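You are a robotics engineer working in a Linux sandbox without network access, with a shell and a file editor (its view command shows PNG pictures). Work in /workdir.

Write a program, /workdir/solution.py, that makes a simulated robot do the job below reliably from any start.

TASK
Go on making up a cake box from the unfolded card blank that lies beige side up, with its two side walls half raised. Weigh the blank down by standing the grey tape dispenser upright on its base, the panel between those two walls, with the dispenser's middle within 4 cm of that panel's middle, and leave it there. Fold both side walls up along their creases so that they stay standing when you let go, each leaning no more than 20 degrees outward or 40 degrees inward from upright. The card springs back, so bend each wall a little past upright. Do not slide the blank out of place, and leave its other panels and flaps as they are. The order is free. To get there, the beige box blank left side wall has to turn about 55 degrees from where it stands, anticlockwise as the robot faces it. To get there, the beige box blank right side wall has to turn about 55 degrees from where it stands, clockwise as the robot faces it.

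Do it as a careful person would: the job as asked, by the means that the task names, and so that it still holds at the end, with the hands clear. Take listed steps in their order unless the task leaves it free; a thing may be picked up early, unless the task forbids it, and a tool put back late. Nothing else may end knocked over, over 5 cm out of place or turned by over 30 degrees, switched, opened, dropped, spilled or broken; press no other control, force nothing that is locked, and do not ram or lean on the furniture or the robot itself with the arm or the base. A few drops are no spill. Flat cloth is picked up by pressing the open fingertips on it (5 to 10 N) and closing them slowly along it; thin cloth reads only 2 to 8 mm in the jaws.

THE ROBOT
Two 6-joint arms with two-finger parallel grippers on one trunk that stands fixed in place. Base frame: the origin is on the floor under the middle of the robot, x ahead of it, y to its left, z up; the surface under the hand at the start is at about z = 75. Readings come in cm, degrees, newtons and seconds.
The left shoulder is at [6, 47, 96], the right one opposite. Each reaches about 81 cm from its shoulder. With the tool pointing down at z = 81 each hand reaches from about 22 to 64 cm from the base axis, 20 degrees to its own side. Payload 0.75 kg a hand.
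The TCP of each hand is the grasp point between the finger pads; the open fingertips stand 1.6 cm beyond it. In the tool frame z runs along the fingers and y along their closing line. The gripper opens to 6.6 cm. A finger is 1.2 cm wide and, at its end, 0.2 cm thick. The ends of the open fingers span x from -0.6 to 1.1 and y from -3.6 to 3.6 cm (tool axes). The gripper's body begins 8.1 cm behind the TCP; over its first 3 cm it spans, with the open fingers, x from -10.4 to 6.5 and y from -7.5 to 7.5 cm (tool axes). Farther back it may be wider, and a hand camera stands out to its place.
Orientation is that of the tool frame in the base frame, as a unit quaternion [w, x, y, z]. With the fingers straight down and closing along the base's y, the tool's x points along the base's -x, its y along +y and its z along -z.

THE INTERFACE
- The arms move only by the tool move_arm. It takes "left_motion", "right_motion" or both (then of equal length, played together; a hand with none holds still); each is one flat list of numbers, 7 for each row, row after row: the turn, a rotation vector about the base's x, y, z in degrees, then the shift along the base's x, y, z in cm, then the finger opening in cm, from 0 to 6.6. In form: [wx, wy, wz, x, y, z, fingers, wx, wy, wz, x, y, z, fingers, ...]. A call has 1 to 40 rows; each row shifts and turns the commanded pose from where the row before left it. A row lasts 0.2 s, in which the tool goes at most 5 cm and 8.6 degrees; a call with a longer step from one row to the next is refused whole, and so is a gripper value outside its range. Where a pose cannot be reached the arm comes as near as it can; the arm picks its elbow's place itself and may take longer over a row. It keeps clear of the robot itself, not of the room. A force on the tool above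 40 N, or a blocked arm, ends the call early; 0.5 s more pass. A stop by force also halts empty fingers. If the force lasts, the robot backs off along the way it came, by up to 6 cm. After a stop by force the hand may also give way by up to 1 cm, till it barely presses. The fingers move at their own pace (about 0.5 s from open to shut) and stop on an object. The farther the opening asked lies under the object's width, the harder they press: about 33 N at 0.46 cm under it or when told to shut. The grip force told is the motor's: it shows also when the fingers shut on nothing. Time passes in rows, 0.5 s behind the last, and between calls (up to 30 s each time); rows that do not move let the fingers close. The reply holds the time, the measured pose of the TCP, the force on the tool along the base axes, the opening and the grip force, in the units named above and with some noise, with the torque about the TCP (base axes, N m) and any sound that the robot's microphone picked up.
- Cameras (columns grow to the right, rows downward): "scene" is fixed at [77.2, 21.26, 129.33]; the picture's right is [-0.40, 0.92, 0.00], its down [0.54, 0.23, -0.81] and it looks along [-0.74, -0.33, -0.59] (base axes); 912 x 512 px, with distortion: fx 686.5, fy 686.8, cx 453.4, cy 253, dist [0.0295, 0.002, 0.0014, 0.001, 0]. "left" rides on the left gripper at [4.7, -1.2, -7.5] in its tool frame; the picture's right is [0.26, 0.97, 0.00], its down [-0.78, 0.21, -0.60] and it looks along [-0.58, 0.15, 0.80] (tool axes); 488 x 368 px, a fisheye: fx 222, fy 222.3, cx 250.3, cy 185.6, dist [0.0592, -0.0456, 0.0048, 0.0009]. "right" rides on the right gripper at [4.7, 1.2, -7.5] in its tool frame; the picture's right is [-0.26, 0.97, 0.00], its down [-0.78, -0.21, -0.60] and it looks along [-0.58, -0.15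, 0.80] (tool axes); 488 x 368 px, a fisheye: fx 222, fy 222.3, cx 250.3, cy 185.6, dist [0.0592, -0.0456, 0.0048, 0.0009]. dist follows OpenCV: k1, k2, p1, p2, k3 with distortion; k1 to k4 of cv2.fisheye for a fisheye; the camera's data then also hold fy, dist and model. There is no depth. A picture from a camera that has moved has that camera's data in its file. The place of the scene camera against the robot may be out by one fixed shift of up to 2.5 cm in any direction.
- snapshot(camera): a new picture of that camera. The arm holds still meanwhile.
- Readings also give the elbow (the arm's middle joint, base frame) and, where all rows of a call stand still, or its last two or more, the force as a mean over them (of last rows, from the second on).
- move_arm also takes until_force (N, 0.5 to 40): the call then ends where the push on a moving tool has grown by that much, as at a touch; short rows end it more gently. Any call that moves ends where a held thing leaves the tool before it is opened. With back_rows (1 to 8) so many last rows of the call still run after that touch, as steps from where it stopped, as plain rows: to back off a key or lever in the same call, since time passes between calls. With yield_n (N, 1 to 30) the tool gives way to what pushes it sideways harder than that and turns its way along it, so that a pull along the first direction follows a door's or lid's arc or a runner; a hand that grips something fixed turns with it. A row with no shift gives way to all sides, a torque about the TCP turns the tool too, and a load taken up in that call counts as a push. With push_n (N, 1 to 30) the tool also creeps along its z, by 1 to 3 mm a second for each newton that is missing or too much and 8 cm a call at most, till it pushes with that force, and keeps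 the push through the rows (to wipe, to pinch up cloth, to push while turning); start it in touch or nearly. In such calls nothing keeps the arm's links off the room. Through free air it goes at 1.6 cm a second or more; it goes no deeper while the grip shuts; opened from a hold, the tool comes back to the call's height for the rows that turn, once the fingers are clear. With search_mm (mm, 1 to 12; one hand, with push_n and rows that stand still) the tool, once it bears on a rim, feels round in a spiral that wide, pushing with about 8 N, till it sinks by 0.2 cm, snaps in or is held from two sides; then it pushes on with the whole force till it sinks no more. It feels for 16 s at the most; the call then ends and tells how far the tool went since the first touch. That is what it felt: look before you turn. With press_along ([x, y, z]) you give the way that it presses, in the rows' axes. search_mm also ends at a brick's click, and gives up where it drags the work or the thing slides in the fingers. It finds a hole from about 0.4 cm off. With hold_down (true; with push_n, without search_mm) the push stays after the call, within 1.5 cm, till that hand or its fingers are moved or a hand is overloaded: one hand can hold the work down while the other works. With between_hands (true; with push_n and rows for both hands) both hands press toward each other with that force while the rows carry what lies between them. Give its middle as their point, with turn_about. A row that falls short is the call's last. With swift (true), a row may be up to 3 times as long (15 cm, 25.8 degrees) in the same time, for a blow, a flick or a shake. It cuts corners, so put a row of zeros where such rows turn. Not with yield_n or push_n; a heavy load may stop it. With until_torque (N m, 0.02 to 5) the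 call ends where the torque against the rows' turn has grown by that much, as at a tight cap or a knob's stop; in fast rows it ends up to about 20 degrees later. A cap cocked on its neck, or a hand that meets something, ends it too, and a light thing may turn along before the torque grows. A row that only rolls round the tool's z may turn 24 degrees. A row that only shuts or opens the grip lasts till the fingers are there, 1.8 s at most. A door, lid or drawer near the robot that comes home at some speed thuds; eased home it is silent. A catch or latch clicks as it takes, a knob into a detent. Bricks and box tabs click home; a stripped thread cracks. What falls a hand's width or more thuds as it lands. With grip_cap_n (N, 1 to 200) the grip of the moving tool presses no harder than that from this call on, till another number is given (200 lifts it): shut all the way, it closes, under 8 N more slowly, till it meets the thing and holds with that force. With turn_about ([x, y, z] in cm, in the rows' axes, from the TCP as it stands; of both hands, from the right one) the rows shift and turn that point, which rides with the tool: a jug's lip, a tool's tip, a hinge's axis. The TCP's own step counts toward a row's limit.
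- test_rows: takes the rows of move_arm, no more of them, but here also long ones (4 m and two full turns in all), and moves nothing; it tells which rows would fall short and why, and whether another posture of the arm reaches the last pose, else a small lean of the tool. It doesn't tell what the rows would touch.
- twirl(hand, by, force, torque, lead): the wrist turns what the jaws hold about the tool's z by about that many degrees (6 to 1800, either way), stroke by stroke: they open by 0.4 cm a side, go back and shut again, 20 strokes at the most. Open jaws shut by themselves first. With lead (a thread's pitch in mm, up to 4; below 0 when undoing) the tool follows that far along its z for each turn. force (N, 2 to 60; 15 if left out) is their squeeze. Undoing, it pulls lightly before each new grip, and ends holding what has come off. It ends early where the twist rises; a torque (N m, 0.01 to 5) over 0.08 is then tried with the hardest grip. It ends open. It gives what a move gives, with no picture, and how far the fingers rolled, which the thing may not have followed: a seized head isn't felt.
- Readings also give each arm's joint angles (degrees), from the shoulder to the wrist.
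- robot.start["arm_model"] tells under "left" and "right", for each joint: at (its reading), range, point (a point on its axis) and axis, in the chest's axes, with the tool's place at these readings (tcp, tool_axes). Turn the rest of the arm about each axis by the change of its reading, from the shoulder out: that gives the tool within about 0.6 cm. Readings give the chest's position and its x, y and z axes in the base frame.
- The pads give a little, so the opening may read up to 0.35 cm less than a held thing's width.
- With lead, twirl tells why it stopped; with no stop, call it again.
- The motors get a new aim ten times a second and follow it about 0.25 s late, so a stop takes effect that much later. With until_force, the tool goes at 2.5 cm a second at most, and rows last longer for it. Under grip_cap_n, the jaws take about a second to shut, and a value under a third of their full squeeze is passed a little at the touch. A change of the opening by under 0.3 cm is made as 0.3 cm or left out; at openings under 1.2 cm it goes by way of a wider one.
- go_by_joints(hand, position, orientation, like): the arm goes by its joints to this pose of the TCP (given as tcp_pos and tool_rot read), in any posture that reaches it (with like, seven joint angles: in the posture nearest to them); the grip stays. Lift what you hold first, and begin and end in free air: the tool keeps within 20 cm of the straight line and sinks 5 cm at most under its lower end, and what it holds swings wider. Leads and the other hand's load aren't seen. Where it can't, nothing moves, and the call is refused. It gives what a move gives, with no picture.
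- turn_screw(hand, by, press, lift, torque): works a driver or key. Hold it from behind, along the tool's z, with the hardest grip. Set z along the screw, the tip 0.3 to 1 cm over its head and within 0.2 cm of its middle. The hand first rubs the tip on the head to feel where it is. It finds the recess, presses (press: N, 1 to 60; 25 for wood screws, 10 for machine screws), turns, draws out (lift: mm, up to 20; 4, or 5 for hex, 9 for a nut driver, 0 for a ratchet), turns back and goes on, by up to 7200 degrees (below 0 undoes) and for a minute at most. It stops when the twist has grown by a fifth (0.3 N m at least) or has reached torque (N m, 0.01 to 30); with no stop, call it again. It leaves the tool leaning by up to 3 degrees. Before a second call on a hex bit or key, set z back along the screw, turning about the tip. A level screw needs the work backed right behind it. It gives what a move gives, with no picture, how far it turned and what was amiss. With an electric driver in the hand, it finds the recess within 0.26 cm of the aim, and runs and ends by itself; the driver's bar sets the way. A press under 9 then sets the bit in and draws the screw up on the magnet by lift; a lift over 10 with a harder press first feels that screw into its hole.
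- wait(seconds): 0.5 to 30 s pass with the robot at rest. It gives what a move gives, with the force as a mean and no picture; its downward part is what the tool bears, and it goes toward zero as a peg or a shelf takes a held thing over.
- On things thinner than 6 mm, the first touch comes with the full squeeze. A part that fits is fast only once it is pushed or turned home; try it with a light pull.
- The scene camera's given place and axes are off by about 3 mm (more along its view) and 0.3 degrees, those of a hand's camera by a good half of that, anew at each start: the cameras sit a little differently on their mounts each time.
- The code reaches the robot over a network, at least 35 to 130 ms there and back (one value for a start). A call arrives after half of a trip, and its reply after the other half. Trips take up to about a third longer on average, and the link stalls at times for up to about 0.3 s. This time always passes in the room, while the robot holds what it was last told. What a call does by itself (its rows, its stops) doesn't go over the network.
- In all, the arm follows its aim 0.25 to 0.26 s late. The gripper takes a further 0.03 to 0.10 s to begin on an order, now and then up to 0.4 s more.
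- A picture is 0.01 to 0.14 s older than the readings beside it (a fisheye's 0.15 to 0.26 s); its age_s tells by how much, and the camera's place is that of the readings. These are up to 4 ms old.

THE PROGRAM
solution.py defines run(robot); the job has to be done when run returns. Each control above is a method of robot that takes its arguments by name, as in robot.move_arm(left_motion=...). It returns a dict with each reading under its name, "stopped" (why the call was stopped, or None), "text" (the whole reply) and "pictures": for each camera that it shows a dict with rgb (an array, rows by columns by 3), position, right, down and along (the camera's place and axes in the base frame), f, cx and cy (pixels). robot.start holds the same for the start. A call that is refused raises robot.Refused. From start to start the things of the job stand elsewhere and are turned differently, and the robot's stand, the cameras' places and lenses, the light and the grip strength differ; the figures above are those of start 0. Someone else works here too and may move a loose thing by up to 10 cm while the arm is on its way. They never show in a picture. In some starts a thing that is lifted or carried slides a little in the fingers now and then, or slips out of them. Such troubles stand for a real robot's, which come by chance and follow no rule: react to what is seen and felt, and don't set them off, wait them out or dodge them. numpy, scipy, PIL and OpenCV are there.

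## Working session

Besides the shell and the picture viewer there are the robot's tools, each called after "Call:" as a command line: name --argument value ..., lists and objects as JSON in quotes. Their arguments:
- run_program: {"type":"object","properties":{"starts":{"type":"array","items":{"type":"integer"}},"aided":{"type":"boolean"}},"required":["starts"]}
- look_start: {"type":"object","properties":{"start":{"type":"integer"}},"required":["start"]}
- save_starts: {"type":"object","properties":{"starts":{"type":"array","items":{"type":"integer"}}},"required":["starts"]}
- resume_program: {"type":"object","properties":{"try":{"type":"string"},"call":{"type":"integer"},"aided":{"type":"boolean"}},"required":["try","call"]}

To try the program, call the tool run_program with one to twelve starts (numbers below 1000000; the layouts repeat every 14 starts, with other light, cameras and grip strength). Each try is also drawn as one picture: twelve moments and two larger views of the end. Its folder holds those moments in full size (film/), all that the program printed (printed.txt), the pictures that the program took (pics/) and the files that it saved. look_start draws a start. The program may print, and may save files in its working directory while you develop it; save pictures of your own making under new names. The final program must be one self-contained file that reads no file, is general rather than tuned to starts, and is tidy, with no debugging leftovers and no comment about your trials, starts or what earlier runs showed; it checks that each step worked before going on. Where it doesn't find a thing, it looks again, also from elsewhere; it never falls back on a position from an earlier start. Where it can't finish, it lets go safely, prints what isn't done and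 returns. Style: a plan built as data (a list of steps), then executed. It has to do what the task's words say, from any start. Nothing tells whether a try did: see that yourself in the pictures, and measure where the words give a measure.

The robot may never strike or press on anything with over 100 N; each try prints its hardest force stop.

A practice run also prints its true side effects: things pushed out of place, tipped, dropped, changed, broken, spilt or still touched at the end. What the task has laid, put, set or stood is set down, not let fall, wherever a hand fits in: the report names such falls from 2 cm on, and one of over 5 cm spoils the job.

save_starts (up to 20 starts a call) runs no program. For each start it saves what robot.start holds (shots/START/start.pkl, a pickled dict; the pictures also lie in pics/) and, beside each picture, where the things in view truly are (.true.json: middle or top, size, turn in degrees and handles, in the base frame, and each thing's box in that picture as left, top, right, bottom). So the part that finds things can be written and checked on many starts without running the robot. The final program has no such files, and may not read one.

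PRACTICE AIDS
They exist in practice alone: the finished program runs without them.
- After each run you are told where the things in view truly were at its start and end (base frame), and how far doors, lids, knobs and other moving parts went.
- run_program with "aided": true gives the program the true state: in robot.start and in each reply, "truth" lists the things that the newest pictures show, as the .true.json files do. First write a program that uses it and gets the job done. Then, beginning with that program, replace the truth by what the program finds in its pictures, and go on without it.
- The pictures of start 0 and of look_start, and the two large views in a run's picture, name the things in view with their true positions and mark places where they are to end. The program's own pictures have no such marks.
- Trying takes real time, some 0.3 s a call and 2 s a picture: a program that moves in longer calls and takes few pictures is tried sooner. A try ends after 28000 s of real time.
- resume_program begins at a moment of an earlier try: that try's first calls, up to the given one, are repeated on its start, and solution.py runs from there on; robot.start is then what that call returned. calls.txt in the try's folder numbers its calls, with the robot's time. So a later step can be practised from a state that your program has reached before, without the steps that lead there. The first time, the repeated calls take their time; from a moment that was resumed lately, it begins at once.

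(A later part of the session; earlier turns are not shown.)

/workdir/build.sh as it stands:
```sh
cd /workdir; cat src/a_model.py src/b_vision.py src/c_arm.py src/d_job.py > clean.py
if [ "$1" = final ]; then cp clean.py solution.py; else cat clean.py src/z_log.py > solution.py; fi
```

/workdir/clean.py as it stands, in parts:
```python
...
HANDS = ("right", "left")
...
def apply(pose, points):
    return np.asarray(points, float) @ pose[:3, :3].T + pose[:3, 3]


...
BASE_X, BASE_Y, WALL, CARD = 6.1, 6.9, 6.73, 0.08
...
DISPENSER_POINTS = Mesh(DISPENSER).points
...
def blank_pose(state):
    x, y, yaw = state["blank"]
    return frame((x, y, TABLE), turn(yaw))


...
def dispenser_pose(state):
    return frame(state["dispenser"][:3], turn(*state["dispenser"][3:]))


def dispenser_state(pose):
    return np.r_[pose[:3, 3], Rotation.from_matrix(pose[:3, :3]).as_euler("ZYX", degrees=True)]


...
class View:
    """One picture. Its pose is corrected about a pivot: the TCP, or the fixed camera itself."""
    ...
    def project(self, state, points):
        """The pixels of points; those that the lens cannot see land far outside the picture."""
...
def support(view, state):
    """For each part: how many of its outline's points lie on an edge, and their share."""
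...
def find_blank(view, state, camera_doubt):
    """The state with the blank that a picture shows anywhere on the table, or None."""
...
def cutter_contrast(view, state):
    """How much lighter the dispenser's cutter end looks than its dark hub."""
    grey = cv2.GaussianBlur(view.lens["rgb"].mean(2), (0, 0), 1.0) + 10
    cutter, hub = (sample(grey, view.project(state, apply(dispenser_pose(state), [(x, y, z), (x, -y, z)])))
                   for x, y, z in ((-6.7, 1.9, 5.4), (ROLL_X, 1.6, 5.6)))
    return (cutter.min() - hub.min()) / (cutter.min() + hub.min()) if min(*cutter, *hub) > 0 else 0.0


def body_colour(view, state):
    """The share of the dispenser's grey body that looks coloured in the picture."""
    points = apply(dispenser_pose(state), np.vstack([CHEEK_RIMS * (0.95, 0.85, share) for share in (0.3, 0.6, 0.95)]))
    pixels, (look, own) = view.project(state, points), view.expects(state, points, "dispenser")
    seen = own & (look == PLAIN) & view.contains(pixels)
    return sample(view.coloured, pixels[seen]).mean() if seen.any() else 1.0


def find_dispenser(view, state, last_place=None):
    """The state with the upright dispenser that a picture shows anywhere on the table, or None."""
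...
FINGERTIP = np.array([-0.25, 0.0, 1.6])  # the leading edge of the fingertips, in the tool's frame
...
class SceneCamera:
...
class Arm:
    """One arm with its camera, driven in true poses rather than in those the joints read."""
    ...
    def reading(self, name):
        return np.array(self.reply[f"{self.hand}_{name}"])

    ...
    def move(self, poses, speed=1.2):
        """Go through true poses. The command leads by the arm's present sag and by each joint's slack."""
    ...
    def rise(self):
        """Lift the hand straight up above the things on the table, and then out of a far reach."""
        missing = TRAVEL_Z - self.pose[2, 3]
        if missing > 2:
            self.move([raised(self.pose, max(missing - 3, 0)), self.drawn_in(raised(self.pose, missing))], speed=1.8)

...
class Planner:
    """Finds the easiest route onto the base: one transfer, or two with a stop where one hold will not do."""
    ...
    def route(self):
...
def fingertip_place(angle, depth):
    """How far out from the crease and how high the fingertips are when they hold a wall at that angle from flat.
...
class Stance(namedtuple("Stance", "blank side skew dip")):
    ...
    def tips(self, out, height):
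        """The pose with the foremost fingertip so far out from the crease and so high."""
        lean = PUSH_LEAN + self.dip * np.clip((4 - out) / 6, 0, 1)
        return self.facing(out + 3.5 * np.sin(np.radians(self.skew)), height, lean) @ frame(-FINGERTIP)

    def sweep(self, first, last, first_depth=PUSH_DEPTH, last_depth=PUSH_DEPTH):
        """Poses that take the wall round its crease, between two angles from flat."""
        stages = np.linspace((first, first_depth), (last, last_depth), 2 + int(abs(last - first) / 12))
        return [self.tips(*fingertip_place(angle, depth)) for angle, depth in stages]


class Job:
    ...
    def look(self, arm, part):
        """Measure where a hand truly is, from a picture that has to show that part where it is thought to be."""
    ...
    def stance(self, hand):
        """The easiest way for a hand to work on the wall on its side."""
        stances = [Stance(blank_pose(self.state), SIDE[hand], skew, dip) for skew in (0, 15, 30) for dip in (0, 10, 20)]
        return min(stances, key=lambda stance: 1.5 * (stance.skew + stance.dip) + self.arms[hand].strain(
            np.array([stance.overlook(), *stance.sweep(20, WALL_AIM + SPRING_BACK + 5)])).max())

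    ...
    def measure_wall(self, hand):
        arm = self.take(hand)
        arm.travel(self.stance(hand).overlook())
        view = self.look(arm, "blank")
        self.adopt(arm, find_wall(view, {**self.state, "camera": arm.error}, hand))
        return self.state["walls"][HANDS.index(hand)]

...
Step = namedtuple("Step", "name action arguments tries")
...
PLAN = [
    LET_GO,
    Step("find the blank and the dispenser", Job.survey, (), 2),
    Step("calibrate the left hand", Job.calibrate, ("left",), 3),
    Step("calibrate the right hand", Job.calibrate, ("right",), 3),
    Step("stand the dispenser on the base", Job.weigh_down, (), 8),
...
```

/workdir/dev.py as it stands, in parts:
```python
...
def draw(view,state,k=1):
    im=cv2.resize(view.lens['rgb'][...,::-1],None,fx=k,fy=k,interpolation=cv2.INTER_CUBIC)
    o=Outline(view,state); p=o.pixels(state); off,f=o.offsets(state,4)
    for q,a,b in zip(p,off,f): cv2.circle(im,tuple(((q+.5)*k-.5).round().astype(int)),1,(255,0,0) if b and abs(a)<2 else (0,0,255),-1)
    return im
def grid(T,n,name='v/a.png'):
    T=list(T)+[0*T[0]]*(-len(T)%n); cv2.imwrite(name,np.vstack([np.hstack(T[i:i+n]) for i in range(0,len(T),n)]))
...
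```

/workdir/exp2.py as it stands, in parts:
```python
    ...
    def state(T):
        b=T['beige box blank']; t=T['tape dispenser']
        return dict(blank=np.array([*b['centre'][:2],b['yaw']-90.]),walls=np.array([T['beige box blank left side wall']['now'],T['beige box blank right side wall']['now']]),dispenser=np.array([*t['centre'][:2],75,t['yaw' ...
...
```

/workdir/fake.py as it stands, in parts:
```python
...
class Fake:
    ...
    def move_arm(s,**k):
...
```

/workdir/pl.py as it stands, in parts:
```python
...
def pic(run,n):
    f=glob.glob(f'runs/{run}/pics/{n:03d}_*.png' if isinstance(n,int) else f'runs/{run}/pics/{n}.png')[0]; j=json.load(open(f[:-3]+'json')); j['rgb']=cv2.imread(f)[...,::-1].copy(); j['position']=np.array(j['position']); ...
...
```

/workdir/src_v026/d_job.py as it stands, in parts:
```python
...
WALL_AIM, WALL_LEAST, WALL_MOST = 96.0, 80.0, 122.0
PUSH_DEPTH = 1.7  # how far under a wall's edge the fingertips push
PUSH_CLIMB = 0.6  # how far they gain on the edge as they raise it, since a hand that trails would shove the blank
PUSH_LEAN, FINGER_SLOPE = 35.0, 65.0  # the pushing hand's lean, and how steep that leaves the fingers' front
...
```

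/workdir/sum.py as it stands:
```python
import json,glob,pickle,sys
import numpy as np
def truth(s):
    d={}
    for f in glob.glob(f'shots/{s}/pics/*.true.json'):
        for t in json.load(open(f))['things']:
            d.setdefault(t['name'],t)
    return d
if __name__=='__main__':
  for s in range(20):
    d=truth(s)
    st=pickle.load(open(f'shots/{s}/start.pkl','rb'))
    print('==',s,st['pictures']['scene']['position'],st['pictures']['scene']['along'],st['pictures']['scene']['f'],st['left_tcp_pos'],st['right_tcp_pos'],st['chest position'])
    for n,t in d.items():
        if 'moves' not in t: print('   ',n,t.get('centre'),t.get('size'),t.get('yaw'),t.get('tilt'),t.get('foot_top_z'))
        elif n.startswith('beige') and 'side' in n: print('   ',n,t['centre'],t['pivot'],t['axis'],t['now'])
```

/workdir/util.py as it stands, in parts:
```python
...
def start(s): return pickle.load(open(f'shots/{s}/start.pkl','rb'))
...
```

```bash
cd /workdir; sort -s -k1,1 -k2,2 runs/029_start64/out.txt | tr -s ' ' | sed 's/\] \[[^]]*\] \([a-z].*\)\?$/] \1/' | cut -c1-110
```

```text
left 1.4 1.29 [ 2.53 5.15 0.99 64.06] [-1.9 0.9 -9. ] 
left 1.4 1.31 [ 2.5 5.14 1.02 64.16] [-1.7 1.8 -8.7] 
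left 1.4 1.33 [ 2.57 4.99 1.12 63.14] [-2.2 1.8 -8.7] 
left 1.4 1.31 [ 2.61 5.03 1.06 62.99] [-2. 1.2 -8.8] 
left 1.4 1.52 [ 2.66 4.65 1.38 61.21] [-3.7 1.8 -7.3] 
left 1.4 1.5 [ 2.39 4.79 1.38 63.75] [-2. 1.6 -8.9] 
left 1.4 1.5 [ 2.63 4.62 1.42 61.32] [-1.9 0.8 -8.1] 
left 1.4 1.46 [ 2.54 4.62 1.46 62.02] [-1.8 1. -8.9] 
left 1.7 1.8 [ 2.33 4.42 1.73 62.95] [-2.2 1.4 -8.2] 
left 1.7 1.57 [ 2.44 4.49 1.62 62.29] [-2.1 2. -7.6] 
left 1.7 1.55 [ 2.53 4.65 1.44 62.21] [-1.8 1.6 -8.4] 
left 1.7 1.74 [ 2.37 4.53 1.62 63.03] [-0.9 0.9 -7.3] 
left 1.7 1.68 [ 2.55 4.43 1.63 61.27] [-2. 0.6 -8. ] 
left 1.7 1.82 [ 2.35 4.33 1.81 62.4 ] [-2.3 1.1 -7.8] 
left 1.7 1.57 [ 2.37 4.61 1.55 63.27] [-2.2 2.7 -8.8] 
left 1.7 1.6 [ 2.36 4.61 1.55 63.39] [-0.6 0.5 -8.8] 
left 2.0 2.05 [ 2.24 4.43 1.77 63.62] [-3. 2.1 -6.6] 
left 2.0 2.11 [ 2.31 4.17 1.97 62.18] [-1.5 1.4 -8.5] 
left 2.0 2.04 [ 2.31 4.23 1.91 62.38] [-0.9 0.3 -9.7] 
left 2.0 2.09 [ 2.22 4.09 2.07 62.57] [-0.8 1.3 -8.8] 
left 2.0 2.03 [ 2.42 4.37 1.74 62. ] [-1.1 0.2 -8. ] 
left 2.0 2.05 [ 2.18 4.47 1.76 64.24] [-2.7 1.3 -9. ] 
left 2.0 2.1 [ 2.34 4.15 1.97 61.91] [-2.1 1.5 -8.8] 
left 2.0 1.97 [ 2.29 4.34 1.82 62.91] [ 0.1 -0.6 -9. ] 
left 2.3 2.39 [ 2.09 3.8 2.39 62.53] [-2.2 1.9 -8.9] 
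left 2.3 2.41 [ 2.24 3.95 2.19 61.93] [ 0.7 -1.1 -10.4] 
left 2.3 2.37 [ 2.37 3.9 2.17 60.76] [-1.6 0.7 -8.5] 
left 2.3 2.44 [ 2.23 4.03 2.13 62.29] [-1. 1.4 -6.9] 
left 2.3 2.16 [ 2.23 4.01 2.14 62.22] [-1.5 0.3 -7.9] 
left 2.3 2.22 [ 2.39 3.91 2.15 60.64] [-1.8 0.9 -8.6] 
left 2.3 2.2 [ 2.35 4.23 1.9 62.05] [-2.9 0.4 -8.9] 
left 2.3 2.15 [ 2.11 4.2 2.03 63.88] [-0.8 1.7 -8.6] 
left 2.6 2.51 [ 1.98 3.79 2.46 63.36] [-2.2 1.1 -9.2] 
left 2.6 2.71 [ 2.04 3.6 2.6 62.21] [-1.7 0.8 -8.3] 
left 2.6 2.7 [ 2.08 3.75 2.45 62.4 ] [-1.3 1. -8.5] 
left 2.6 2.5 [ 2.1 3.88 2.32 62.76] [-2.5 2.1 -8.2] 
left 2.6 2.65 [ 2.14 3.82 2.35 62.25] [-1.4 1.7 -8.4] 
left 2.6 2.68 [ 1.87 3.54 2.73 63.27] [-1.4 1.5 -8.5] 
left 2.6 2.56 [ 2.32 3.81 2.28 60.8 ] [-1.6 1.5 -8.5] 
left 2.6 2.53 [ 2.21 3.86 2.29 61.8 ] [-2.2 1.2 -8.4] 
left 2.9 2.99 [ 1.64 3.64 2.73 65.46] [-2. 1.1 -8.3] 
left 2.9 2.89 [ 1.86 3.36 2.89 62.73] [-2.6 0.9 -9.6] 
left 2.9 2.83 [ 2.12 3.42 2.72 60.91] [-1.2 1. -8.7] 
left 2.9 2.89 [ 1.84 3.51 2.77 63.47] [-1.5 1.9 -9.4] 
left 2.9 3.03 [ 1.78 3.16 3.11 62.63] [-1. 0.4 -8.5] 
left 2.9 2.81 [ 1.88 3.66 2.61 63.68] [-3.1 0.9 -8.7] 
left 2.9 2.85 [ 1.92 3.83 2.44 63.95] [-1.6 2.3 -8. ] 
left 2.9 2.88 [ 2.01 3.43 2.76 61.79] [-2.6 2.1 -7.8] 
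right 1.4 1.4 [ 2.68 4.68 1.34 61.11] [ 0.1 -0.4 -7.1] 
right 1.4 1.5 [ 2.34 5.01 1.2 64.98] [-5. -3.7 -3.5] 
right 1.4 1.35 [ 2.63 4.81 1.24 62.01] [-3.9 -3. -4.8] 
right 1.4 1.31 [ 2.39 5.37 0.86 65.87] [ 0.1 -1.4 -4.5] 
right 1.4 1.54 [ 2.19 4.95 1.31 65.92] [-6.6 -5.4 -3.6] 
right 1.4 1.4 [ 2.33 5.17 1.06 65.62] [-1.6 -2.5 -3.5] 
right 1.4 1.26 [ 2.47 5.21 0.97 64.71] [-4.4 -2.2 -4.8] 
right 1.4 1.43 [ 2.44 5.04 1.13 64.32] [ 5.4 2.8 -4.4] 
right 1.7 1.84 [ 2.33 4.46 1.7 63.08] [-0.3 -2.8 -6.8] 
right 1.7 1.67 [ 2.34 4.85 1.35 64.39] [-4.7 -3. -5.6] 
right 1.7 1.79 [ 2.35 4.73 1.45 63.86] [ 0.4 -0.2 -6.6] 
right 1.7 1.63 [ 2.4 5.04 1.15 64.65] [-5. -4. -4.6] 
right 1.7 1.77 [ 2.52 4.4 1.66 61.34] [-3.5 -3. -6. ] 
right 1.7 1.58 [ 2.28 4.98 1.26 65.32] [ 2. -0.4 -3. ] 
right 1.7 1.71 [ 2.41 4.59 1.54 62.89] [-3.8 -3.5 -4.6] 
right 1.7 1.63 [ 2.2 4.55 1.67 64.41] [-0.9 -1.2 -5.2] 
right 2.0 1.89 [ 2.36 4.48 1.67 62.93] [-1.8 -1.2 -6.2] 
right 2.0 2.01 [ 2.2 4.4 1.81 63.83] [-2.8 -1.7 -5.7] 
right 2.0 1.94 [ 2.41 4.64 1.5 63.15] [-1.7 -2.2 -6.7] 
right 2.0 2.08 [ 2.27 3.9 2.22 61.49] [-0.1 -1.3 -6.7] 
right 2.0 2.01 [ 2.24 4.36 1.83 63.42] [-3.4 -2.1 -6.1] 
right 2.0 2.04 [ 2.34 4.25 1.88 62.23] [-0.1 0.3 -6.5] 
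right 2.0 1.99 [ 2.31 4.36 1.79 62.88] [ 4.7 1.1 -4.3] 
right 2.0 2.1 [ 2.13 4.35 1.89 64.23] [-4.3 -3.5 -3.3] 
right 2.3 2.43 [ 1.88 4.39 1.95 66.3 ] [10.2 5.5 -5.6] 
right 2.3 2.16 [ 2.13 4.35 1.88 64.24] [-3.6 -1.6 -5. ] 
right 2.3 2.29 [ 2.08 4.38 1.88 64.67] [-5. -3.2 -4.5] 
right 2.3 2.23 [ 2.21 4.42 1.79 63.84] [-4.8 -4.3 -3.5] 
right 2.3 2.23 [ 1.93 4.47 1.86 66.22] [-5.4 -3.8 -4.6] 
right 2.3 2.38 [ 2.1 3.93 2.28 62.93] [-4.2 -2.5 -5.5] 
right 2.3 2.17 [ 2.05 4.03 2.21 63.65] [-0.6 -2.3 -4.1] 
right 2.3 2.3 [ 2.09 4.1 2.13 63.63] [-2.2 -3.6 -3.4] 
right 2.6 2.54 [ 1.72 4.04 2.34 66.3 ] [-1.5 -2.2 -5.8] 
right 2.6 2.68 [ 1.78 3.81 2.53 64.97] [ 0.9 0.3 -5.5] 
right 2.6 2.49 [ 1.82 4.3 2.06 66.43] [-5.2 -3.5 -3.8] 
right 2.6 2.6 [ 1.86 4.09 2.24 65.33] [-0.8 -2.1 -3. ] 
right 2.6 2.5 [ 1.93 4.27 2.05 65.49] [-5.4 -4.6 -3.3] 
right 2.6 2.63 [ 1.96 3.9 2.36 63.96] [-2.3 -2. -5. ] 
right 2.6 2.64 [ 1.62 4.5 1.95 68.71] [-7.8 -5.3 -1.8] 
right 2.6 2.6 [ 1.94 3.81 2.45 63.72] [-4.6 -3.2 -4.7] 
right 2.9 2.88 [ 1.82 3.97 2.37 65.23] [-0.6 -1.2 -3.6] 
right 2.9 2.91 [ 1.8 3.67 2.65 64.31] [-4.1 -2.3 -5.3] 
right 2.9 2.87 [ 1.96 3.62 2.62 62.91] [-2.9 -2.5 -6.2] 
right 2.9 3.04 [ 1.59 3.55 2.84 65.55] [-4.8 -4.4 -4.3] 
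right 2.9 3.04 [ 1.61 3.38 2.99 64.73] [-2.1 -1.8 -5.7] 
right 2.9 3.03 [ 1.79 3.42 2.87 63.54] [-5.3 -4.4 -3.4] 
right 2.9 3.01 [ 1.73 3.73 2.62 65.08] [-5.1 -5. -3.3] 
right 2.9 2.98 [ 1.95 3.62 2.62 63.01] [-5.8 -4.5 -3.7] 
```

```bash
cd /workdir && python3 - <<'EOF'
import pickle,numpy as np
L=pickle.load(open('runs/027_start64/log.pkl','rb'))
print(L[62][2]['text'][880:])
print(np.array(L[61][1]['left_motion']).reshape(-1,7).round(2))
open('replay_rows.py','w').write('import numpy as np\nDOWN=np.array(%r).reshape(-1,7)\nROWS=np.array(%r).reshape(-1,7)\n'%(L[61][1]['left_motion'],L[62][1]['left_motion']))
EOF
cat replay_rows.py - > solution.py <<'EOF'
def run(robot):
    r=robot.move_arm(left_motion=ROWS.ravel().tolist())
    print(r['clock'],r['left_tcp_pos'],r['left_contact_force'],r['stopped'])
EOF
```

```text
at 40 N (the readings are from after the stop); the commanded pose is now the measured one
[[-0.18 -0.02 -0.04 -0.02 -0.18 -1.    6.6 ]
 [-0.18 -0.02 -0.04 -0.02 -0.18 -1.    6.6 ]
 [-0.18 -0.02 -0.04 -0.02 -0.18 -1.    6.6 ]
 [-0.18 -0.02 -0.04 -0.02 -0.18 -1.    6.6 ]
 [-0.18 -0.02 -0.04 -0.02 -0.18 -1.    6.6 ]
 [ 0.    0.    0.    0.    0.    0.    6.6 ]]
```

Call:
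resume_program --try "027_start64" --call 61

```text
start 64: the program ran to its end; ended at 113 s after 1 calls; force stops 0; side effects: blank side r is still touched; picture: runs/030_start64/film.png
truly, at the start (base frame, cm): tape dispenser middle [42.4, -21.9, 78.6], turned 51.0 degrees; beige box blank middle [47.3, 4.1, 75.0], turned 90.0 degrees; beige box blank left side wall middle [47.3, -5.2, 77.4], turned to 44.9 degrees (shut 90.0, open 0.0); beige box blank right side wall middle [47.3, 13.4, 77.4], turned to 44.9 degrees (shut 90.0, open 0.0); beige box blank left front hook flap middle [37.4, -6.3, 76.2], turned to 6.5 degrees (shut 90.0, open 0.0); beige box blank right front hook flap middle [37.5, 14.5, 76.4], turned to 10.5 degrees (shut 90.0, open 0.0); beige box blank front wall middle [37.9, 4.1, 75.7], turned to 11.5 degrees (shut 90.0, open 0.0); beige box blank left back hook flap middle [57.3, -6.3, 75.4], turned to 5.6 degrees (shut 90.0, open 0.0); beige box blank right back hook flap middle [57.3, 14.5, 75.6], turned to 8.6 degrees (shut 90.0, open 0.0); order card middle [55.0, -40.0, 75.0], turned -88.0 degrees; beige box blank back wall middle [56.7, 4.1, 75.0], turned to -0.0 degrees (shut 90.0, open 0.0); top green box blank tuck flap middle [59.8, 31.3, 75.8], turned to -0.1 degrees (shut 90.0, open 0.0); green box blank tuck flap middle [59.5, 31.9, 75.4], turned to 0.0 degrees (shut 90.0, open 0.0); green box blank tuck flap middle [60.1, 32.6, 75.6], turned to -0.0 degrees (shut 90.0, open 0.0); green box blank tuck flap middle [60.2, 34.6, 75.2], turned to 0.0 degrees (shut 90.0, open 0.0); beige box blank left dust flap middle [66.1, -0.6, 75.7], turned to 163.6 degrees (shut 90.0, open 0.0)
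truly, at the end (base frame, cm): tape dispenser middle [49.1, 3.5, 78.7], turned 7.0 degrees; beige box blank middle [47.5, 4.0, 75.0], turned 90.0 degrees; beige box blank left side wall middle [47.5, -2.7, 78.4], turned to 94.2 degrees (shut 90.0, open 0.0); beige box blank right side wall middle [47.5, 11.7, 78.3], turned to 76.5 degrees (shut 90.0, open 0.0); beige box blank right front hook flap middle [37.7, 14.4, 76.4], turned to 10.7 degrees (shut 90.0, open 0.0); beige box blank right back hook flap middle [57.6, 14.4, 75.6], turned to 8.6 degrees (shut 90.0, open 0.0); beige box blank back wall middle [57.0, 4.0, 75.0], turned to 0.0 degrees (shut 90.0, open 0.0); beige box blank front wall middle [38.2, 4.1, 75.6], turned to 10.4 degrees (shut 90.0, open 0.0); beige box blank right dust flap middle [66.3, 8.6, 75.7], turned to 163.3 degrees (shut 90.0, open 0.0); beige box blank lid middle [66.3, 4.0, 75.0], turned to -0.0 degrees (shut 90.0, open 0.0); top green box blank left dust flap middle [67.0, 22.5, 75.8], turned to 0.0 degrees (shut 90.0, open 0.0); top green box blank tuck flap middle [59.8, 31.3, 75.8], turned to -0.1 degrees (shut 90.0, open 0.0); green box blank tuck flap middle [59.5, 31.9, 75.4], turned to 0.0 degrees (shut 90.0, open 0.0); beige box blank left front hook flap middle [37.6, -6.4, 76.1], turned to 6.6 degrees (shut 90.0, open 0.0); beige box blank left back hook flap middle [57.5, -6.4, 75.4], turned to 5.7 degrees (shut 90.0, open 0.0); green box blank tuck flap middle [60.1, 32.6, 75.6], turned to -0.0 degrees (shut 90.0, open 0.0)
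truly, parts that move: beige box blank left side wall turns from 90 (shut) to 0 (open) degrees: 44.9 at the start, 44.6 to 110.7 on the way, 94.2 at the end; beige box blank right side wall turns from 90 (shut) to 0 (open) degrees: 44.9 at the start, 44.7 to 76.5 on the way, 76.5 at the end; beige box blank left front hook flap turns from 90 (shut) to 0 (open) degrees: 6.5 at the start, 6.5 to 6.7 on the way, 6.6 at the end; beige box blank right front hook flap turns from 90 (shut) to 0 (open) degrees: 10.5 at the start, 10.5 to 10.7 on the way, 10.7 at the end; beige box blank front wall turns from 90 (shut) to 0 (open) degrees: 11.5 at the start, 10.3 to 11.5 on the way, 10.4 at the end; beige box blank left back hook flap turns from 90 (shut) to 0 (open) degrees: 5.6 at the start, 5.6 to 5.7 on the way, 5.7 at the end; beige box blank right back hook flap turns from 90 (shut) to 0 (open) degrees: 8.6 at the start, 8.6 to 8.7 on the way, 8.6 at the end; beige box blank back wall turns from 90 (shut) to 0 (open) degrees: -0 at the start, -0 to -0 on the way, 0 at the end
112.6 [48.06, 13.37, 81.24] [-8.8, 5.0, -1.7] None
```

```bash
cd /workdir && diff src_v015/c_arm.py src/c_arm.py | head -40; cat > sweep_test2.py <<'EOF'


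_run=run
def cycles(job):
    np.set_printoptions(precision=2,suppress=True,linewidth=200)
    out=open('out.txt','a'); tally=Counter()
    for hand in HANDS:
        job.measure_wall(hand); arm, stance = job.arms[hand], job.stance(hand)
        def where():
            p=apply(np.linalg.inv(blank_pose(job.state))@arm.pose,FINGERTIP); o,h=abs(p[1])-BASE_Y,p[2]
            b=o*.4226+h*.9063; d=-b+np.sqrt(b*b+WALL**2-o*o-h*h)
            return np.array([o,h,d,np.degrees(np.arctan2(h+.9063*d,o+.4226*d))])
        def arc(a,b,r=5.0): return [stance.tips(r*np.cos(t),r*np.sin(t)) for t in np.radians(np.linspace(a,b,2+int(abs(b-a)/12)))]
        for rep in range(8):
            for kind in 'AC':
                s=''; w=None
                try:
                    angle=job.measure_wall(hand)
                    arm.move([stance.tips(8.5,7)],2.5); job.look(arm,'blank')
                    if kind=='A':
                        e=np.clip(angle-8,15,60); arm.move([stance.tips(8.2,fingertip_place(e,2.3)[1])]); path=stance.sweep(e,80,2.3,1.7)
                    else:
                        e=np.clip(angle-14,9,60); arm.move([stance.tips(8.2,5*np.sin(np.radians(e)))]); path=arc(e,80)
                    try: arm.move(path,0.7)
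                    except Trouble as e: s=str(e)[:40]; tally[kind]+=1
                    print(hand,kind,stance.skew,stance.dip,angle,where(),arm.reading('contact_force'),s,file=out,flush=True)
                    arm.move([stance.tips(6,6),stance.tips(5.5,8),stance.tips(0.3,8),stance.tips(0.3,5.2)],2.0)
                    arm.move([stance.tips(2.2,4.2),stance.tips(3.9,3.1),stance.tips(4.6,2.9)],1.0)
                    arm.move([stance.tips(2,5),stance.tips(2,9)],2.0)
                    job.state['walls'][HANDS.index(hand)]=45
                except Trouble as e: print(hand,kind,'other',str(e)[:60],file=out,flush=True); arm.rise()
    print(tally)
PLAN[5:]=[Step('cycles',cycles,(),1)]
EOF
cat clean.py sweep_test2.py > solution.py
```

```text
77c77,78
<         self.lift_lever = 50.5
---
>         self.lift_lever = 50.5  # the longest lever at which the shoulder can raise the dispenser
>         self.stretch_cost = 0.16  # near full stretch, the joints' friction reads as a force that may stop the arm
94c95,96
<         return self.opening == SHUT and self.reading("gripper_width") > 1.0
---
>         """Whether the fingers are shut on the dispenser's body."""
>         return self.opening == SHUT and abs(self.reading("gripper_width") - 2 * DISPENSER_Y) < 0.5
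120c122,125
<         return np.where(possible, 0.16 * np.maximum(10.5 - spare, 0) ** 4, np.inf)
---
>         return np.where(possible, self.stretch_cost * np.maximum(10.5 - spare, 0) ** 4, np.inf)
> 
>     def outward(self, poses):
>         return unit(self.wrist(poses) * (1, 1, 0))
124,126c129,136
<         wrist, tcp = (self.wrist(poses), poses[..., :3, 3] - self.pivots[1])
<         out = unit(wrist * (1, 1, 0))
<         return ((0.56 * wrist + 0.44 * tcp) * out).sum(-1)
---
>         middle = 0.56 * self.wrist(poses) + 0.44 * (poses[..., :3, 3] - self.pivots[1])
>         return (middle * self.outward(poses)).sum(-1)
> 
>     def elevation(self, poses):
>         """How steeply the upper arm stands."""
>         wrist = self.wrist(poses)
>         span = np.linalg.norm(wrist, axis=-1)
>         return np.degrees(np.arcsin(wrist[..., 2] / span) + corner(self.upper, span, self.fore))
130,133c140
<         wrist = self.wrist(path)
<         span = np.linalg.norm(wrist, axis=1)
<         elevation = np.degrees(np.arcsin(wrist[:, 2] / span) + corner(self.upper, span, self.fore))
<         rising = np.diff(elevation) > 0.3
---
>         rising = np.diff(self.elevation(path)) > 0.3
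135a143,147
>     def elbow_lift(self, pose, height):
>         """The pose raised by the elbow alone, which also takes it farther out."""
```

Call:
run_program --starts '[65,67]' --aided true

```text
start 65: the program ran to its end; ended at 887 s after 407 calls; force stops 3, the hardest at 40 N; side effects: none; picture: runs/031_start65/film.png
truly, at the start (base frame, cm): tape dispenser middle [40.2, -9.2, 78.6], turned 120.0 degrees; beige box blank middle [41.7, 16.5, 75.0], turned 90.0 degrees; beige box blank left side wall middle [41.7, 7.2, 77.4], turned to 44.9 degrees (shut 90.0, open 0.0); beige box blank right side wall middle [41.7, 25.8, 77.4], turned to 44.9 degrees (shut 90.0, open 0.0); beige box blank left front hook flap middle [31.8, 6.1, 76.2], turned to 6.5 degrees (shut 90.0, open 0.0); beige box blank right front hook flap middle [31.9, 26.9, 76.4], turned to 10.5 degrees (shut 90.0, open 0.0); beige box blank front wall middle [32.3, 16.5, 75.7], turned to 11.5 degrees (shut 90.0, open 0.0); beige box blank right back hook flap middle [51.7, 26.9, 75.6], turned to 8.6 degrees (shut 90.0, open 0.0); beige box blank back wall middle [51.2, 16.5, 75.0], turned to -0.0 degrees (shut 90.0, open 0.0); beige box blank left back hook flap middle [51.7, 6.1, 75.4], turned to 5.6 degrees (shut 90.0, open 0.0); top green box blank tuck flap middle [54.8, 36.3, 75.8], turned to -0.1 degrees (shut 90.0, open 0.0); green box blank tuck flap middle [54.5, 36.9, 75.4], turned to 0.0 degrees (shut 90.0, open 0.0); green box blank tuck flap middle [55.1, 37.6, 75.6], turned to -0.0 degrees (shut 90.0, open 0.0); green box blank tuck flap middle [55.2, 39.6, 75.2], turned to 0.0 degrees (shut 90.0, open 0.0); beige box blank right dust flap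 middle [60.5, 21.1, 75.7], turned to 163.6 degrees (shut 90.0, open 0.0); top green box blank left dust flap middle [62.0, 27.5, 75.8], turned to 0.0 degrees (shut 90.0, open 0.0)
truly, at the end (base frame, cm): tape dispenser middle [44.5, 17.3, 78.7], turned 179.0 degrees; beige box blank middle [43.1, 16.6, 75.0], turned 91.0 degrees; beige box blank left side wall middle [43.3, 6.9, 77.0], turned to 35.2 degrees (shut 90.0, open 0.0); beige box blank right side wall middle [42.8, 26.1, 77.2], turned to 38.8 degrees (shut 90.0, open 0.0); beige box blank right front hook flap middle [33.0, 26.7, 76.4], turned to 10.7 degrees (shut 90.0, open 0.0); beige box blank right back hook flap middle [52.8, 27.3, 75.6], turned to 8.7 degrees (shut 90.0, open 0.0); beige box blank front wall middle [33.7, 16.4, 75.7], turned to 10.9 degrees (shut 90.0, open 0.0); beige box blank back wall middle [52.5, 16.8, 75.0], turned to 0.0 degrees (shut 90.0, open 0.0); top green box blank tuck flap middle [55.0, 36.7, 75.8], turned to 0.0 degrees (shut 90.0, open 0.0); green box blank tuck flap middle [55.0, 36.7, 75.7], turned to 0.0 degrees (shut 90.0, open 0.0); green box blank tuck flap middle [54.6, 37.5, 75.4], turned to -0.0 degrees (shut 90.0, open 0.0); green box blank tuck flap middle [54.7, 37.8, 75.3], turned to 0.0 degrees (shut 90.0, open 0.0); green box blank tuck flap middle [55.2, 38.1, 75.5], turned to -0.0 degrees (shut 90.0, open 0.0); top green box blank left dust flap middle [62.1, 27.9, 75.8], turned to 0.0 degrees (shut 90.0, open 0.0); beige box blank right dust flap middle [61.7, 21.7, 76.0], turned to 163.3 degrees (shut 90.0, open 0.0); beige box blank lid middle [61.9, 17.1, 75.3], turned to 2.6 degrees (shut 90.0, open 0.0)
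truly, parts that move: beige box blank left side wall turns from 90 (shut) to 0 (open) degrees: 44.9 at the start, 19 to 80.1 on the way, 35.2 at the end; beige box blank right side wall turns from 90 (shut) to 0 (open) degrees: 44.9 at the start, 19.7 to 77.7 on the way, 38.8 at the end; beige box blank left front hook flap turns from 90 (shut) to 0 (open) degrees: 6.5 at the start, 6.5 to 6.7 on the way, 6.7 at the end; beige box blank right front hook flap turns from 90 (shut) to 0 (open) degrees: 10.5 at the start, 10.5 to 10.8 on the way, 10.7 at the end; beige box blank front wall turns from 90 (shut) to 0 (open) degrees: 11.5 at the start, 10.8 to 11.5 on the way, 10.9 at the end; beige box blank right back hook flap turns from 90 (shut) to 0 (open) degrees: 8.6 at the start, 8.5 to 9.5 on the way, 8.7 at the end; beige box blank back wall turns from 90 (shut) to 0 (open) degrees: -0 at the start, -0 to -0 on the way, 0 at the end; beige box blank left back hook flap turns from 90 (shut) to 0 (open) degrees: 5.6 at the start, 5.6 to 5.7 on the way, 5.7 at the end
stand the dispenser on the base: the dispenser is not where it was seen
stand the dispenser on the base: no arm can take the dispenser to the base
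Counter({'A': 1})
Done: the dispenser stands on the base and both side walls are up.

start 67: the program ran to its end; ended at 846 s after 366 calls; force stops 2, the hardest at 40 N; side effects: none; picture: runs/031_start67/film.png
truly, at the start (base frame, cm): tape dispenser middle [38.4, -17.0, 78.6], turned 136.0 degrees; beige box blank middle [40.6, 12.9, 75.0], turned 90.0 degrees; beige box blank left side wall middle [40.6, 3.6, 77.4], turned to 44.9 degrees (shut 90.0, open 0.0); beige box blank right side wall middle [40.6, 22.2, 77.4], turned to 44.9 degrees (shut 90.0, open 0.0); beige box blank left front hook flap middle [30.7, 2.5, 76.2], turned to 6.5 degrees (shut 90.0, open 0.0); beige box blank front wall middle [31.2, 12.9, 75.7], turned to 11.5 degrees (shut 90.0, open 0.0); top green box blank tuck flap middle [54.8, 36.3, 75.8], turned to -0.1 degrees (shut 90.0, open 0.0); green box blank tuck flap middle [54.5, 37.0, 75.4], turned to 0.0 degrees (shut 90.0, open 0.0); green box blank tuck flap middle [55.1, 37.6, 75.6], turned to -0.0 degrees (shut 90.0, open 0.0); beige box blank right front hook flap middle [30.8, 23.3, 76.4], turned to 10.5 degrees (shut 90.0, open 0.0); green box blank tuck flap middle [55.2, 39.6, 75.2], turned to 0.0 degrees (shut 90.0, open 0.0); beige box blank left back hook flap middle [50.6, 2.5, 75.4], turned to 5.6 degrees (shut 90.0, open 0.0); beige box blank right back hook flap middle [50.6, 23.3, 75.6], turned to 8.6 degrees (shut 90.0, open 0.0); top green box blank lid middle [61.8, 36.4, 75.8], turned to 0.0 degrees (shut 90.0, open 0.0); top green box blank left dust flap middle [62.0, 27.5, 75.8], turned to 0.0 degrees (shut 90.0, open 0.0); beige box blank back wall middle [50.0, 12.9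, 75.0], turned to -0.0 degrees (shut 90.0, open 0.0)
truly, at the end (base frame, cm): tape dispenser middle [43.0, 14.0, 78.7], turned -159.0 degrees; beige box blank middle [42.0, 14.7, 75.0], turned 89.0 degrees; beige box blank left side wall middle [41.8, 5.1, 77.2], turned to 39.5 degrees (shut 90.0, open 0.0); beige box blank right side wall middle [42.1, 24.3, 77.1], turned to 37.0 degrees (shut 90.0, open 0.0); beige box blank right front hook flap middle [32.1, 25.2, 75.8], turned to 10.6 degrees (shut 90.0, open 0.0); beige box blank right back hook flap middle [52.2, 24.9, 75.6], turned to 8.7 degrees (shut 90.0, open 0.0); beige box blank front wall middle [32.6, 14.8, 75.1], turned to 1.8 degrees (shut 90.0, open 0.0); beige box blank back wall middle [51.4, 14.5, 75.0], turned to 0.0 degrees (shut 90.0, open 0.0); top green box blank tuck flap middle [54.8, 36.3, 75.8], turned to -0.1 degrees (shut 90.0, open 0.0); green box blank tuck flap middle [54.8, 36.3, 75.7], turned to -0.1 degrees (shut 90.0, open 0.0); green box blank tuck flap middle [54.5, 37.0, 75.4], turned to 0.0 degrees (shut 90.0, open 0.0); green box blank tuck flap middle [54.6, 37.1, 75.3], turned to 0.0 degrees (shut 90.0, open 0.0); green box blank tuck flap middle [55.1, 37.6, 75.5], turned to -0.0 degrees (shut 90.0, open 0.0); beige box blank right dust flap middle [60.8, 19.0, 75.7], turned to 163.3 degrees (shut 90.0, open 0.0); top green box blank left dust flap middle [62.0, 27.5, 75.8], turned to 0.0 degrees (shut 90.0, open 0.0); beige box blank lid middle [60.8, 14.4, 75.0], turned to -0.0 degrees (shut 90.0, open 0.0)
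truly, parts that move: beige box blank left side wall turns from 90 (shut) to 0 (open) degrees: 44.9 at the start, 20 to 82.5 on the way, 39.5 at the end; beige box blank right side wall turns from 90 (shut) to 0 (open) degrees: 44.9 at the start, 18.1 to 77.7 on the way, 37 at the end; beige box blank left front hook flap turns from 90 (shut) to 0 (open) degrees: 6.5 at the start, 6.5 to 6.7 on the way, 6.7 at the end; beige box blank front wall turns from 90 (shut) to 0 (open) degrees: 11.5 at the start, 1.8 to 11.5 on the way, 1.8 at the end; top green box blank tuck flap turns from 90 (shut) to 0 (open) degrees: -0.1 at the start, -0.1 to -0.1 on the way, -0.1 at the end; green box blank tuck flap turns from 90 (shut) to 0 (open) degrees: 0 at the start, 0 to 0 on the way, 0 at the end; green box blank tuck flap turns from 90 (shut) to 0 (open) degrees: -0 at the start, -0 to -0 on the way, -0 at the end; beige box blank right front hook flap turns from 90 (shut) to 0 (open) degrees: 10.5 at the start, 10.5 to 10.7 on the way, 10.6 at the end
Counter({'A': 1})
Done: the dispenser stands on the base and both side walls are up.
```

```bash
cd /workdir; sh build.sh final; for s in 65 67; do echo == $s; wc -l < runs/031_start$s/out.txt; awk '{printf "%s ",$5}' runs/031_start$s/out.txt; echo; head -2 runs/031_start$s/out.txt; grep -E "stopped|other" runs/031_start$s/out.txt | tr -s ' '; done
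```

```text
== 65
34
45.0 right 52.5 42.5 35.0 45.0 40.0 40.0 40.0 35.0 37.5 37.5 40.0 right 55.0 37.5 45.0 40.0 45.0 35.0 37.5 37.5 35.0 37.5 37.5 35.0 37.5 37.5 37.5 37.5 37.5 35.0 37.5 35.0 
right A 0 20 45.0 [ 0.83  4.68  2.02 75.47] [-14.3 -18.3   5.4] 
right A other the right arm was stopped in row 8 (right hand): the force o
right A other the right arm was stopped in row 8 (right hand): the force o
right C other the right arm was stopped in row 8 (right hand): the force o
left A 0 0 37.5 [ 2.08 4.11 2.13 63.72] [-6.9 1. 0.1] the left arm was stopped in row 18 (left
== 67
33
45.0 35.0 right 60.0 37.5 37.5 37.5 40.0 37.5 37.5 37.5 35.0 37.5 40.0 35.0 37.5 37.5 45.0 35.0 37.5 35.0 37.5 37.5 35.0 35.0 37.5 35.0 35.0 37.5 35.0 35.0 37.5 37.5 
right A 0 10 45.0 [ 1.02  4.49  2.16 73.34] [-11.8 -12.9   3.7] 
right C 0 10 35.0 [ 0.62  5.03  1.72 78.43] [-10.3 -12.4   6. ] 
right C other the right arm was stopped in row 8 (right hand): the force o
right A 0 10 40.0 [ 2.57 3.89 2.08 59.17] [-0.5 0.2 0.5] the right arm was stopped in row 21 (rig
```

```bash
cd /workdir && sed -i 's/^PUSH_DEPTH = 1.7 /PUSH_DEPTH = 1.5 /; s/^PUSH_CLIMB = 0.6 /PUSH_CLIMB = 0.4 /' src/d_job.py && sh build.sh final; ls runs/031_start65/pics | grep -v "\.png" | head -60 | tr '\n' ' '; cat pl.py; cat dev.py | head -30; cat t40.py | head -30
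```

```text
000_left.json 000_right.json 000_scene.json 001_scene.json 006_left.json 007_left.json 011_right.json 012_right.json 015_right.json 016_right.json 017_scene.json 018_scene.json 021_right.json 022_right.json 024_right.json 026_right.json 034_right.json 036_right.json 039_right.json 041_right.json 044_right.json 046_right.json 057_right.json 062_left.json 063_left.json 065_left.json 067_left.json 070_left.json 077_left.json 079_left.json 082_left.json 084_left.json 086_left.json 089_left.json 091_left.json 103_left.json 107_right.json 109_right.json 111_right.json 120_right.json 122_right.json 132_right.json 134_right.json 144_right.json 146_right.json 155_right.json 158_right.json 167_right.json 169_right.json 178_right.json 181_right.json 190_right.json 192_right.json 201_right.json 203_right.json 212_right.json 214_right.json 224_right.json 226_right.json 235_right.json from dev import *
import json,glob
def pic(run,n):
    f=glob.glob(f'runs/{run}/pics/{n:03d}_*.png' if isinstance(n,int) else f'runs/{run}/pics/{n}.png')[0]; j=json.load(open(f[:-3]+'json')); j['rgb']=cv2.imread(f)[...,::-1].copy(); j['position']=np.array(j['position']); return j
def hview(run,n,hand,w):
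    s=start(0); mount=np.linalg.inv(toolpose(s,hand))@camera_pose(s['pictures'][hand]); p=pic(run,n); read=camera_pose(p)@np.linalg.inv(mount); v=View(p,read,w); v.read=read; return v
def hview2(run,n,hand,w,me):
    s=start(0); mount=np.linalg.inv(toolpose(s,hand))@camera_pose(s['pictures'][hand]); p=pic(run,n); read=camera_pose(p)@np.linalg.inv(mount); p['position']=p['position']-read[:3,:3]@me; v=View(p,read,w); v.read=read; return v
from util import *
exec(''.join(open('src/'+f+'.py').read() for f in('a_model','b_vision','c_arm','d_job')))
np.set_printoptions(precision=2,suppress=True,linewidth=170)
def toolpose(r,h):
    q=r[h+'_tool_rot']; return frame(r[h+'_tcp_pos'],Rotation.from_quat([*q[1:],q[0]]).as_matrix())
def draw(view,state,k=1):
    im=cv2.resize(view.lens['rgb'][...,::-1],None,fx=k,fy=k,interpolation=cv2.INTER_CUBIC)
    o=Outline(view,state); p=o.pixels(state); off,f=o.offsets(state,4)
    for q,a,b in zip(p,off,f): cv2.circle(im,tuple(((q+.5)*k-.5).round().astype(int)),1,(255,0,0) if b and abs(a)<2 else (0,0,255),-1)
    return im
def grid(T,n,name='v/a.png'):
    T=list(T)+[0*T[0]]*(-len(T)%n); cv2.imwrite(name,np.vstack([np.hstack(T[i:i+n]) for i in range(0,len(T),n)]))
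def tstate(d):
    if isinstance(d,list): d={t['name']:t for t in d}
    b=d['beige box blank']; t=d['tape dispenser']
    return dict(blank=np.array([*b['centre'][:2],b['yaw']-90.]),walls=np.array([44.9,44.9]),front=np.array([11.5]),tip=np.zeros(1),dispenser=np.array([*t['centre'][:2],75,t['yaw'],0,0]),camera=np.zeros(6))
import os; os.environ['OMP_NUM_THREADS']='1'; os.environ['OPENBLAS_NUM_THREADS']='1'
from vw import *
from multiprocessing import Pool
import glob,time
def one(run):
    L,S=views(run); out=[]
    for i,k,(st,arms,ih,se) in S:
        if k!='check_hold' or L[i][0]!='snapshot': continue
        st={a:b for a,b in st.items() if a in('blank','walls','front','dispenser','tip')}; st.setdefault('front',np.array([11.5]))
        v=getview(L,i,arms); e=arms[v.hand][0]; t0=time.process_time()
        f=find_held(v,{**st,'camera':e,'dispenser':dispenser_state(stepped(v.read,e)@ih)}); s=support(v,f); dt=time.process_time()-t0
        t=[t for t in L[i][2].get('truth',[]) if t['name']=='tape dispenser']; P=dispenser_pose(f)
        d=np.r_[apply(P,(0,0,3.6))-t[0]['centre'],apply(P,DISPENSER_POINTS)[:,2].min()-t[0]['foot_top_z'][0]] if t else np.full(4,np.nan)
        out.append((run,i,f['slide'],s['dispenser'][1],s['blank'][0],s['blank'][1],d,dt))
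    return out
if __name__=='__main__':
    runs=[r.split('/')[1] for r in sorted(glob.glob('runs/0[1-9]*/states.pkl')) if int(r[5:8])>=12]; R=sum(Pool().map(one,runs),[])
    sh=np.array([r[3] for r in R]); D=np.array([r[6] for r in R])
    print(len(R),'share mean %.2f p10 %.2f min %.2f'%(sh.mean(),np.percentile(sh,10),sh.min()),'err',np.nanmean(D,0),np.sqrt(np.nanmean(D**2,0)),'t %.1f'%np.mean([r[7] for r in R]))
    for r in R:
        if r[3]<.55 or abs(r[2][4])>5 or (r[4]>20 and r[5]<.7): print(r[0],r[1],r[2].round(1),'%.2f'%r[3],r[4],'%.2f'%r[5],r[6].round(1))
```

```bash
cd /workdir && cat > t48.py <<'EOF'
from pl import *
class R: pass
r=R(); r.start=start(9); arms=[Arm(r,h) for h in HANDS]
T=[]
for n in (1,17,18):
    v=View(pic('031_start65',n)); st=find_blank(v,dict(walls=np.array([45.,45]),camera=np.zeros(6)),SceneCamera.doubt); st=find_dispenser(v,st)
    d=np.array([41.7,16.5])-st['blank'][:2]; T.append(draw(v,st)[100:450,150:650]); st['blank'][:2]+=d; st['dispenser'][:2]+=d
    try: rt=[(t.cost,t.arm.hand,dispenser_state(t.target)[[0,1,3]]) for t in Planner(arms,st).route()]
    except Trouble as e: rt=e
    print(n,st['dispenser'],rt)
grid(T,3)
EOF
python3 t48.py
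```

```text
1 [ 40.21  -9.22  75.   120.71  -0.03   0.05] [(np.float64(242.07321980106954), 'right', array([ 28.71,  -1.51, 165.05])), (np.float64(279.142946781515), 'left', array([  43.2 ,   16.5 , -179.95]))]
17 [ 65.23 -31.62  75.   -91.79   0.01  -0.03] no arm can take the dispenser to the base
18 [ 65.19 -31.73  75.   -93.26   0.01  -0.02] no arm can take the dispenser to the base
```

View /workdir/v/a.png

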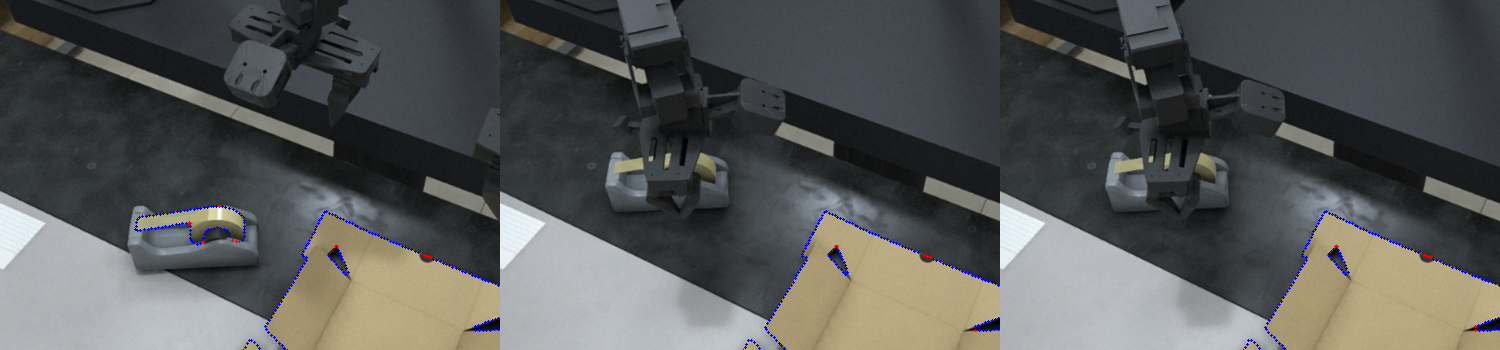

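```bash
cd /workdir && cat util.py | head -20; ls shots | wc -l; cat > t49.py <<'EOF'
import os; os.environ['OMP_NUM_THREADS']='1'; os.environ['OPENBLAS_NUM_THREADS']='1'
from pl import *
from multiprocessing import Pool
def stats(v,f):
    if f is None: return None
    c,s=support(v,f)['dispenser']; a,b=cutter_contrast(v,f),body_colour(v,f)
    return np.r_[f['dispenser'][[0,1]],c,s,a,b,s+a-b]
def one(n):
    p=start(n)['pictures']['scene']; v=View(p); st=find_blank(v,dict(walls=np.array([45.,45]),camera=np.zeros(6)),SceneCamera.doubt); f=find_dispenser(v,st)
    im=p['rgb'].copy(); cv2.fillConvexPoly(im,cv2.convexHull(v.project(f,apply(dispenser_pose(f),DISPENSER_POINTS*1.1)).astype(np.int32)),(45,45,45))
    v2=View({**p,'rgb':im}); return n,stats(v,f),stats(v2,find_dispenser(v2,st))
if __name__=='__main__':
    R=Pool().map(one,sorted(int(d) for d in os.listdir('shots')))
    T=np.array([r[1] for r in R]); print('true min',T.min(0),'max',T.max(0)); print(T[np.argsort(T[:,-1])[:5]])
    for r in R:
        if r[2] is not None: print('false',r[0],r[2])
    for n in (17,18):
        v=View(pic('031_start65',n)); st=find_blank(v,dict(walls=np.array([45.,45]),camera=np.zeros(6)),SceneCamera.doubt); print(stats(v,find_dispenser(v,st)),stats(v,find_dispenser(v,st,(40.2,-9.2,120))))
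EOF
time python3 t49.py
```

```text
import json,glob,pickle,cv2,numpy as np
from sum import truth
def start(s): return pickle.load(open(f'shots/{s}/start.pkl','rb'))
def proj(c,P):
    P=np.asarray(P,float); d=P-np.asarray(c['position'])
    x,y,z=d@np.asarray(c['right']),d@np.asarray(c['down']),d@np.asarray(c['along'])
    k=c['dist']
    if c['model']=='fisheye':
        r=np.hypot(x,y)+1e-9; t=np.arctan2(r,z); td=t*(1+k[0]*t**2+k[1]*t**4+k[2]*t**6+k[3]*t**8)
        u,v=td*x/r,td*y/r
    else:
        x,y=x/z,y/z; r2=x*x+y*y; g=1+k[0]*r2+k[1]*r2**2+k[4]*r2**3
        u=x*g+2*k[2]*x*y+k[3]*(r2+2*x*x); v=y*g+k[2]*(r2+2*y*y)+2*k[3]*x*y
    return np.stack([c['f']*u+c['cx'],c['fy']*v+c['cy']],-1)
40
true min [ 28.71 -33.41  50.     0.69   0.16   0.     0.95] max [43.03 -9.88 84.    1.    0.49  0.03  1.46]
[[ 43.03 -18.65  59.     0.69   0.26   0.     0.95]
 [ 36.03 -17.45  54.     0.77   0.2    0.     0.97]
 [ 36.43 -12.62  67.     0.87   0.16   0.01   1.01]
 [ 38.42 -18.33  51.     0.78   0.27   0.     1.06]
 [ 36.41 -29.03  74.     0.89   0.24   0.01   1.12]]
false 9 [ 63.44 -30.67  27.     0.73  -0.     0.07   0.65]
false 17 [ 22.54 -54.87  28.     0.58  -0.04   0.01   0.53]
false 23 [ 62.69 -31.38  29.     0.66   0.06   0.15   0.58]
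false 26 [54.34 -6.1  20.    0.59  0.    0.18  0.41]
false 29 [ 63.72 -29.89  38.     0.57   0.07   0.     0.63]
false 32 [ 69.57 -33.13  22.     0.58   0.     0.07   0.51]
false 38 [ 63.65 -34.11  26.     0.57   0.23   0.17   0.63]
[ 65.61 -30.5   30.     0.68   0.     0.02   0.66] [ 65.61 -30.5   30.     0.68   0.     0.02   0.66]
[ 65.57 -30.58  26.     0.59   0.     0.     0.59] [ 65.57 -30.58  26.     0.59   0.     0.     0.59]
real	4m13.558s
user	6m35.295s
sys	1m1.192s
```

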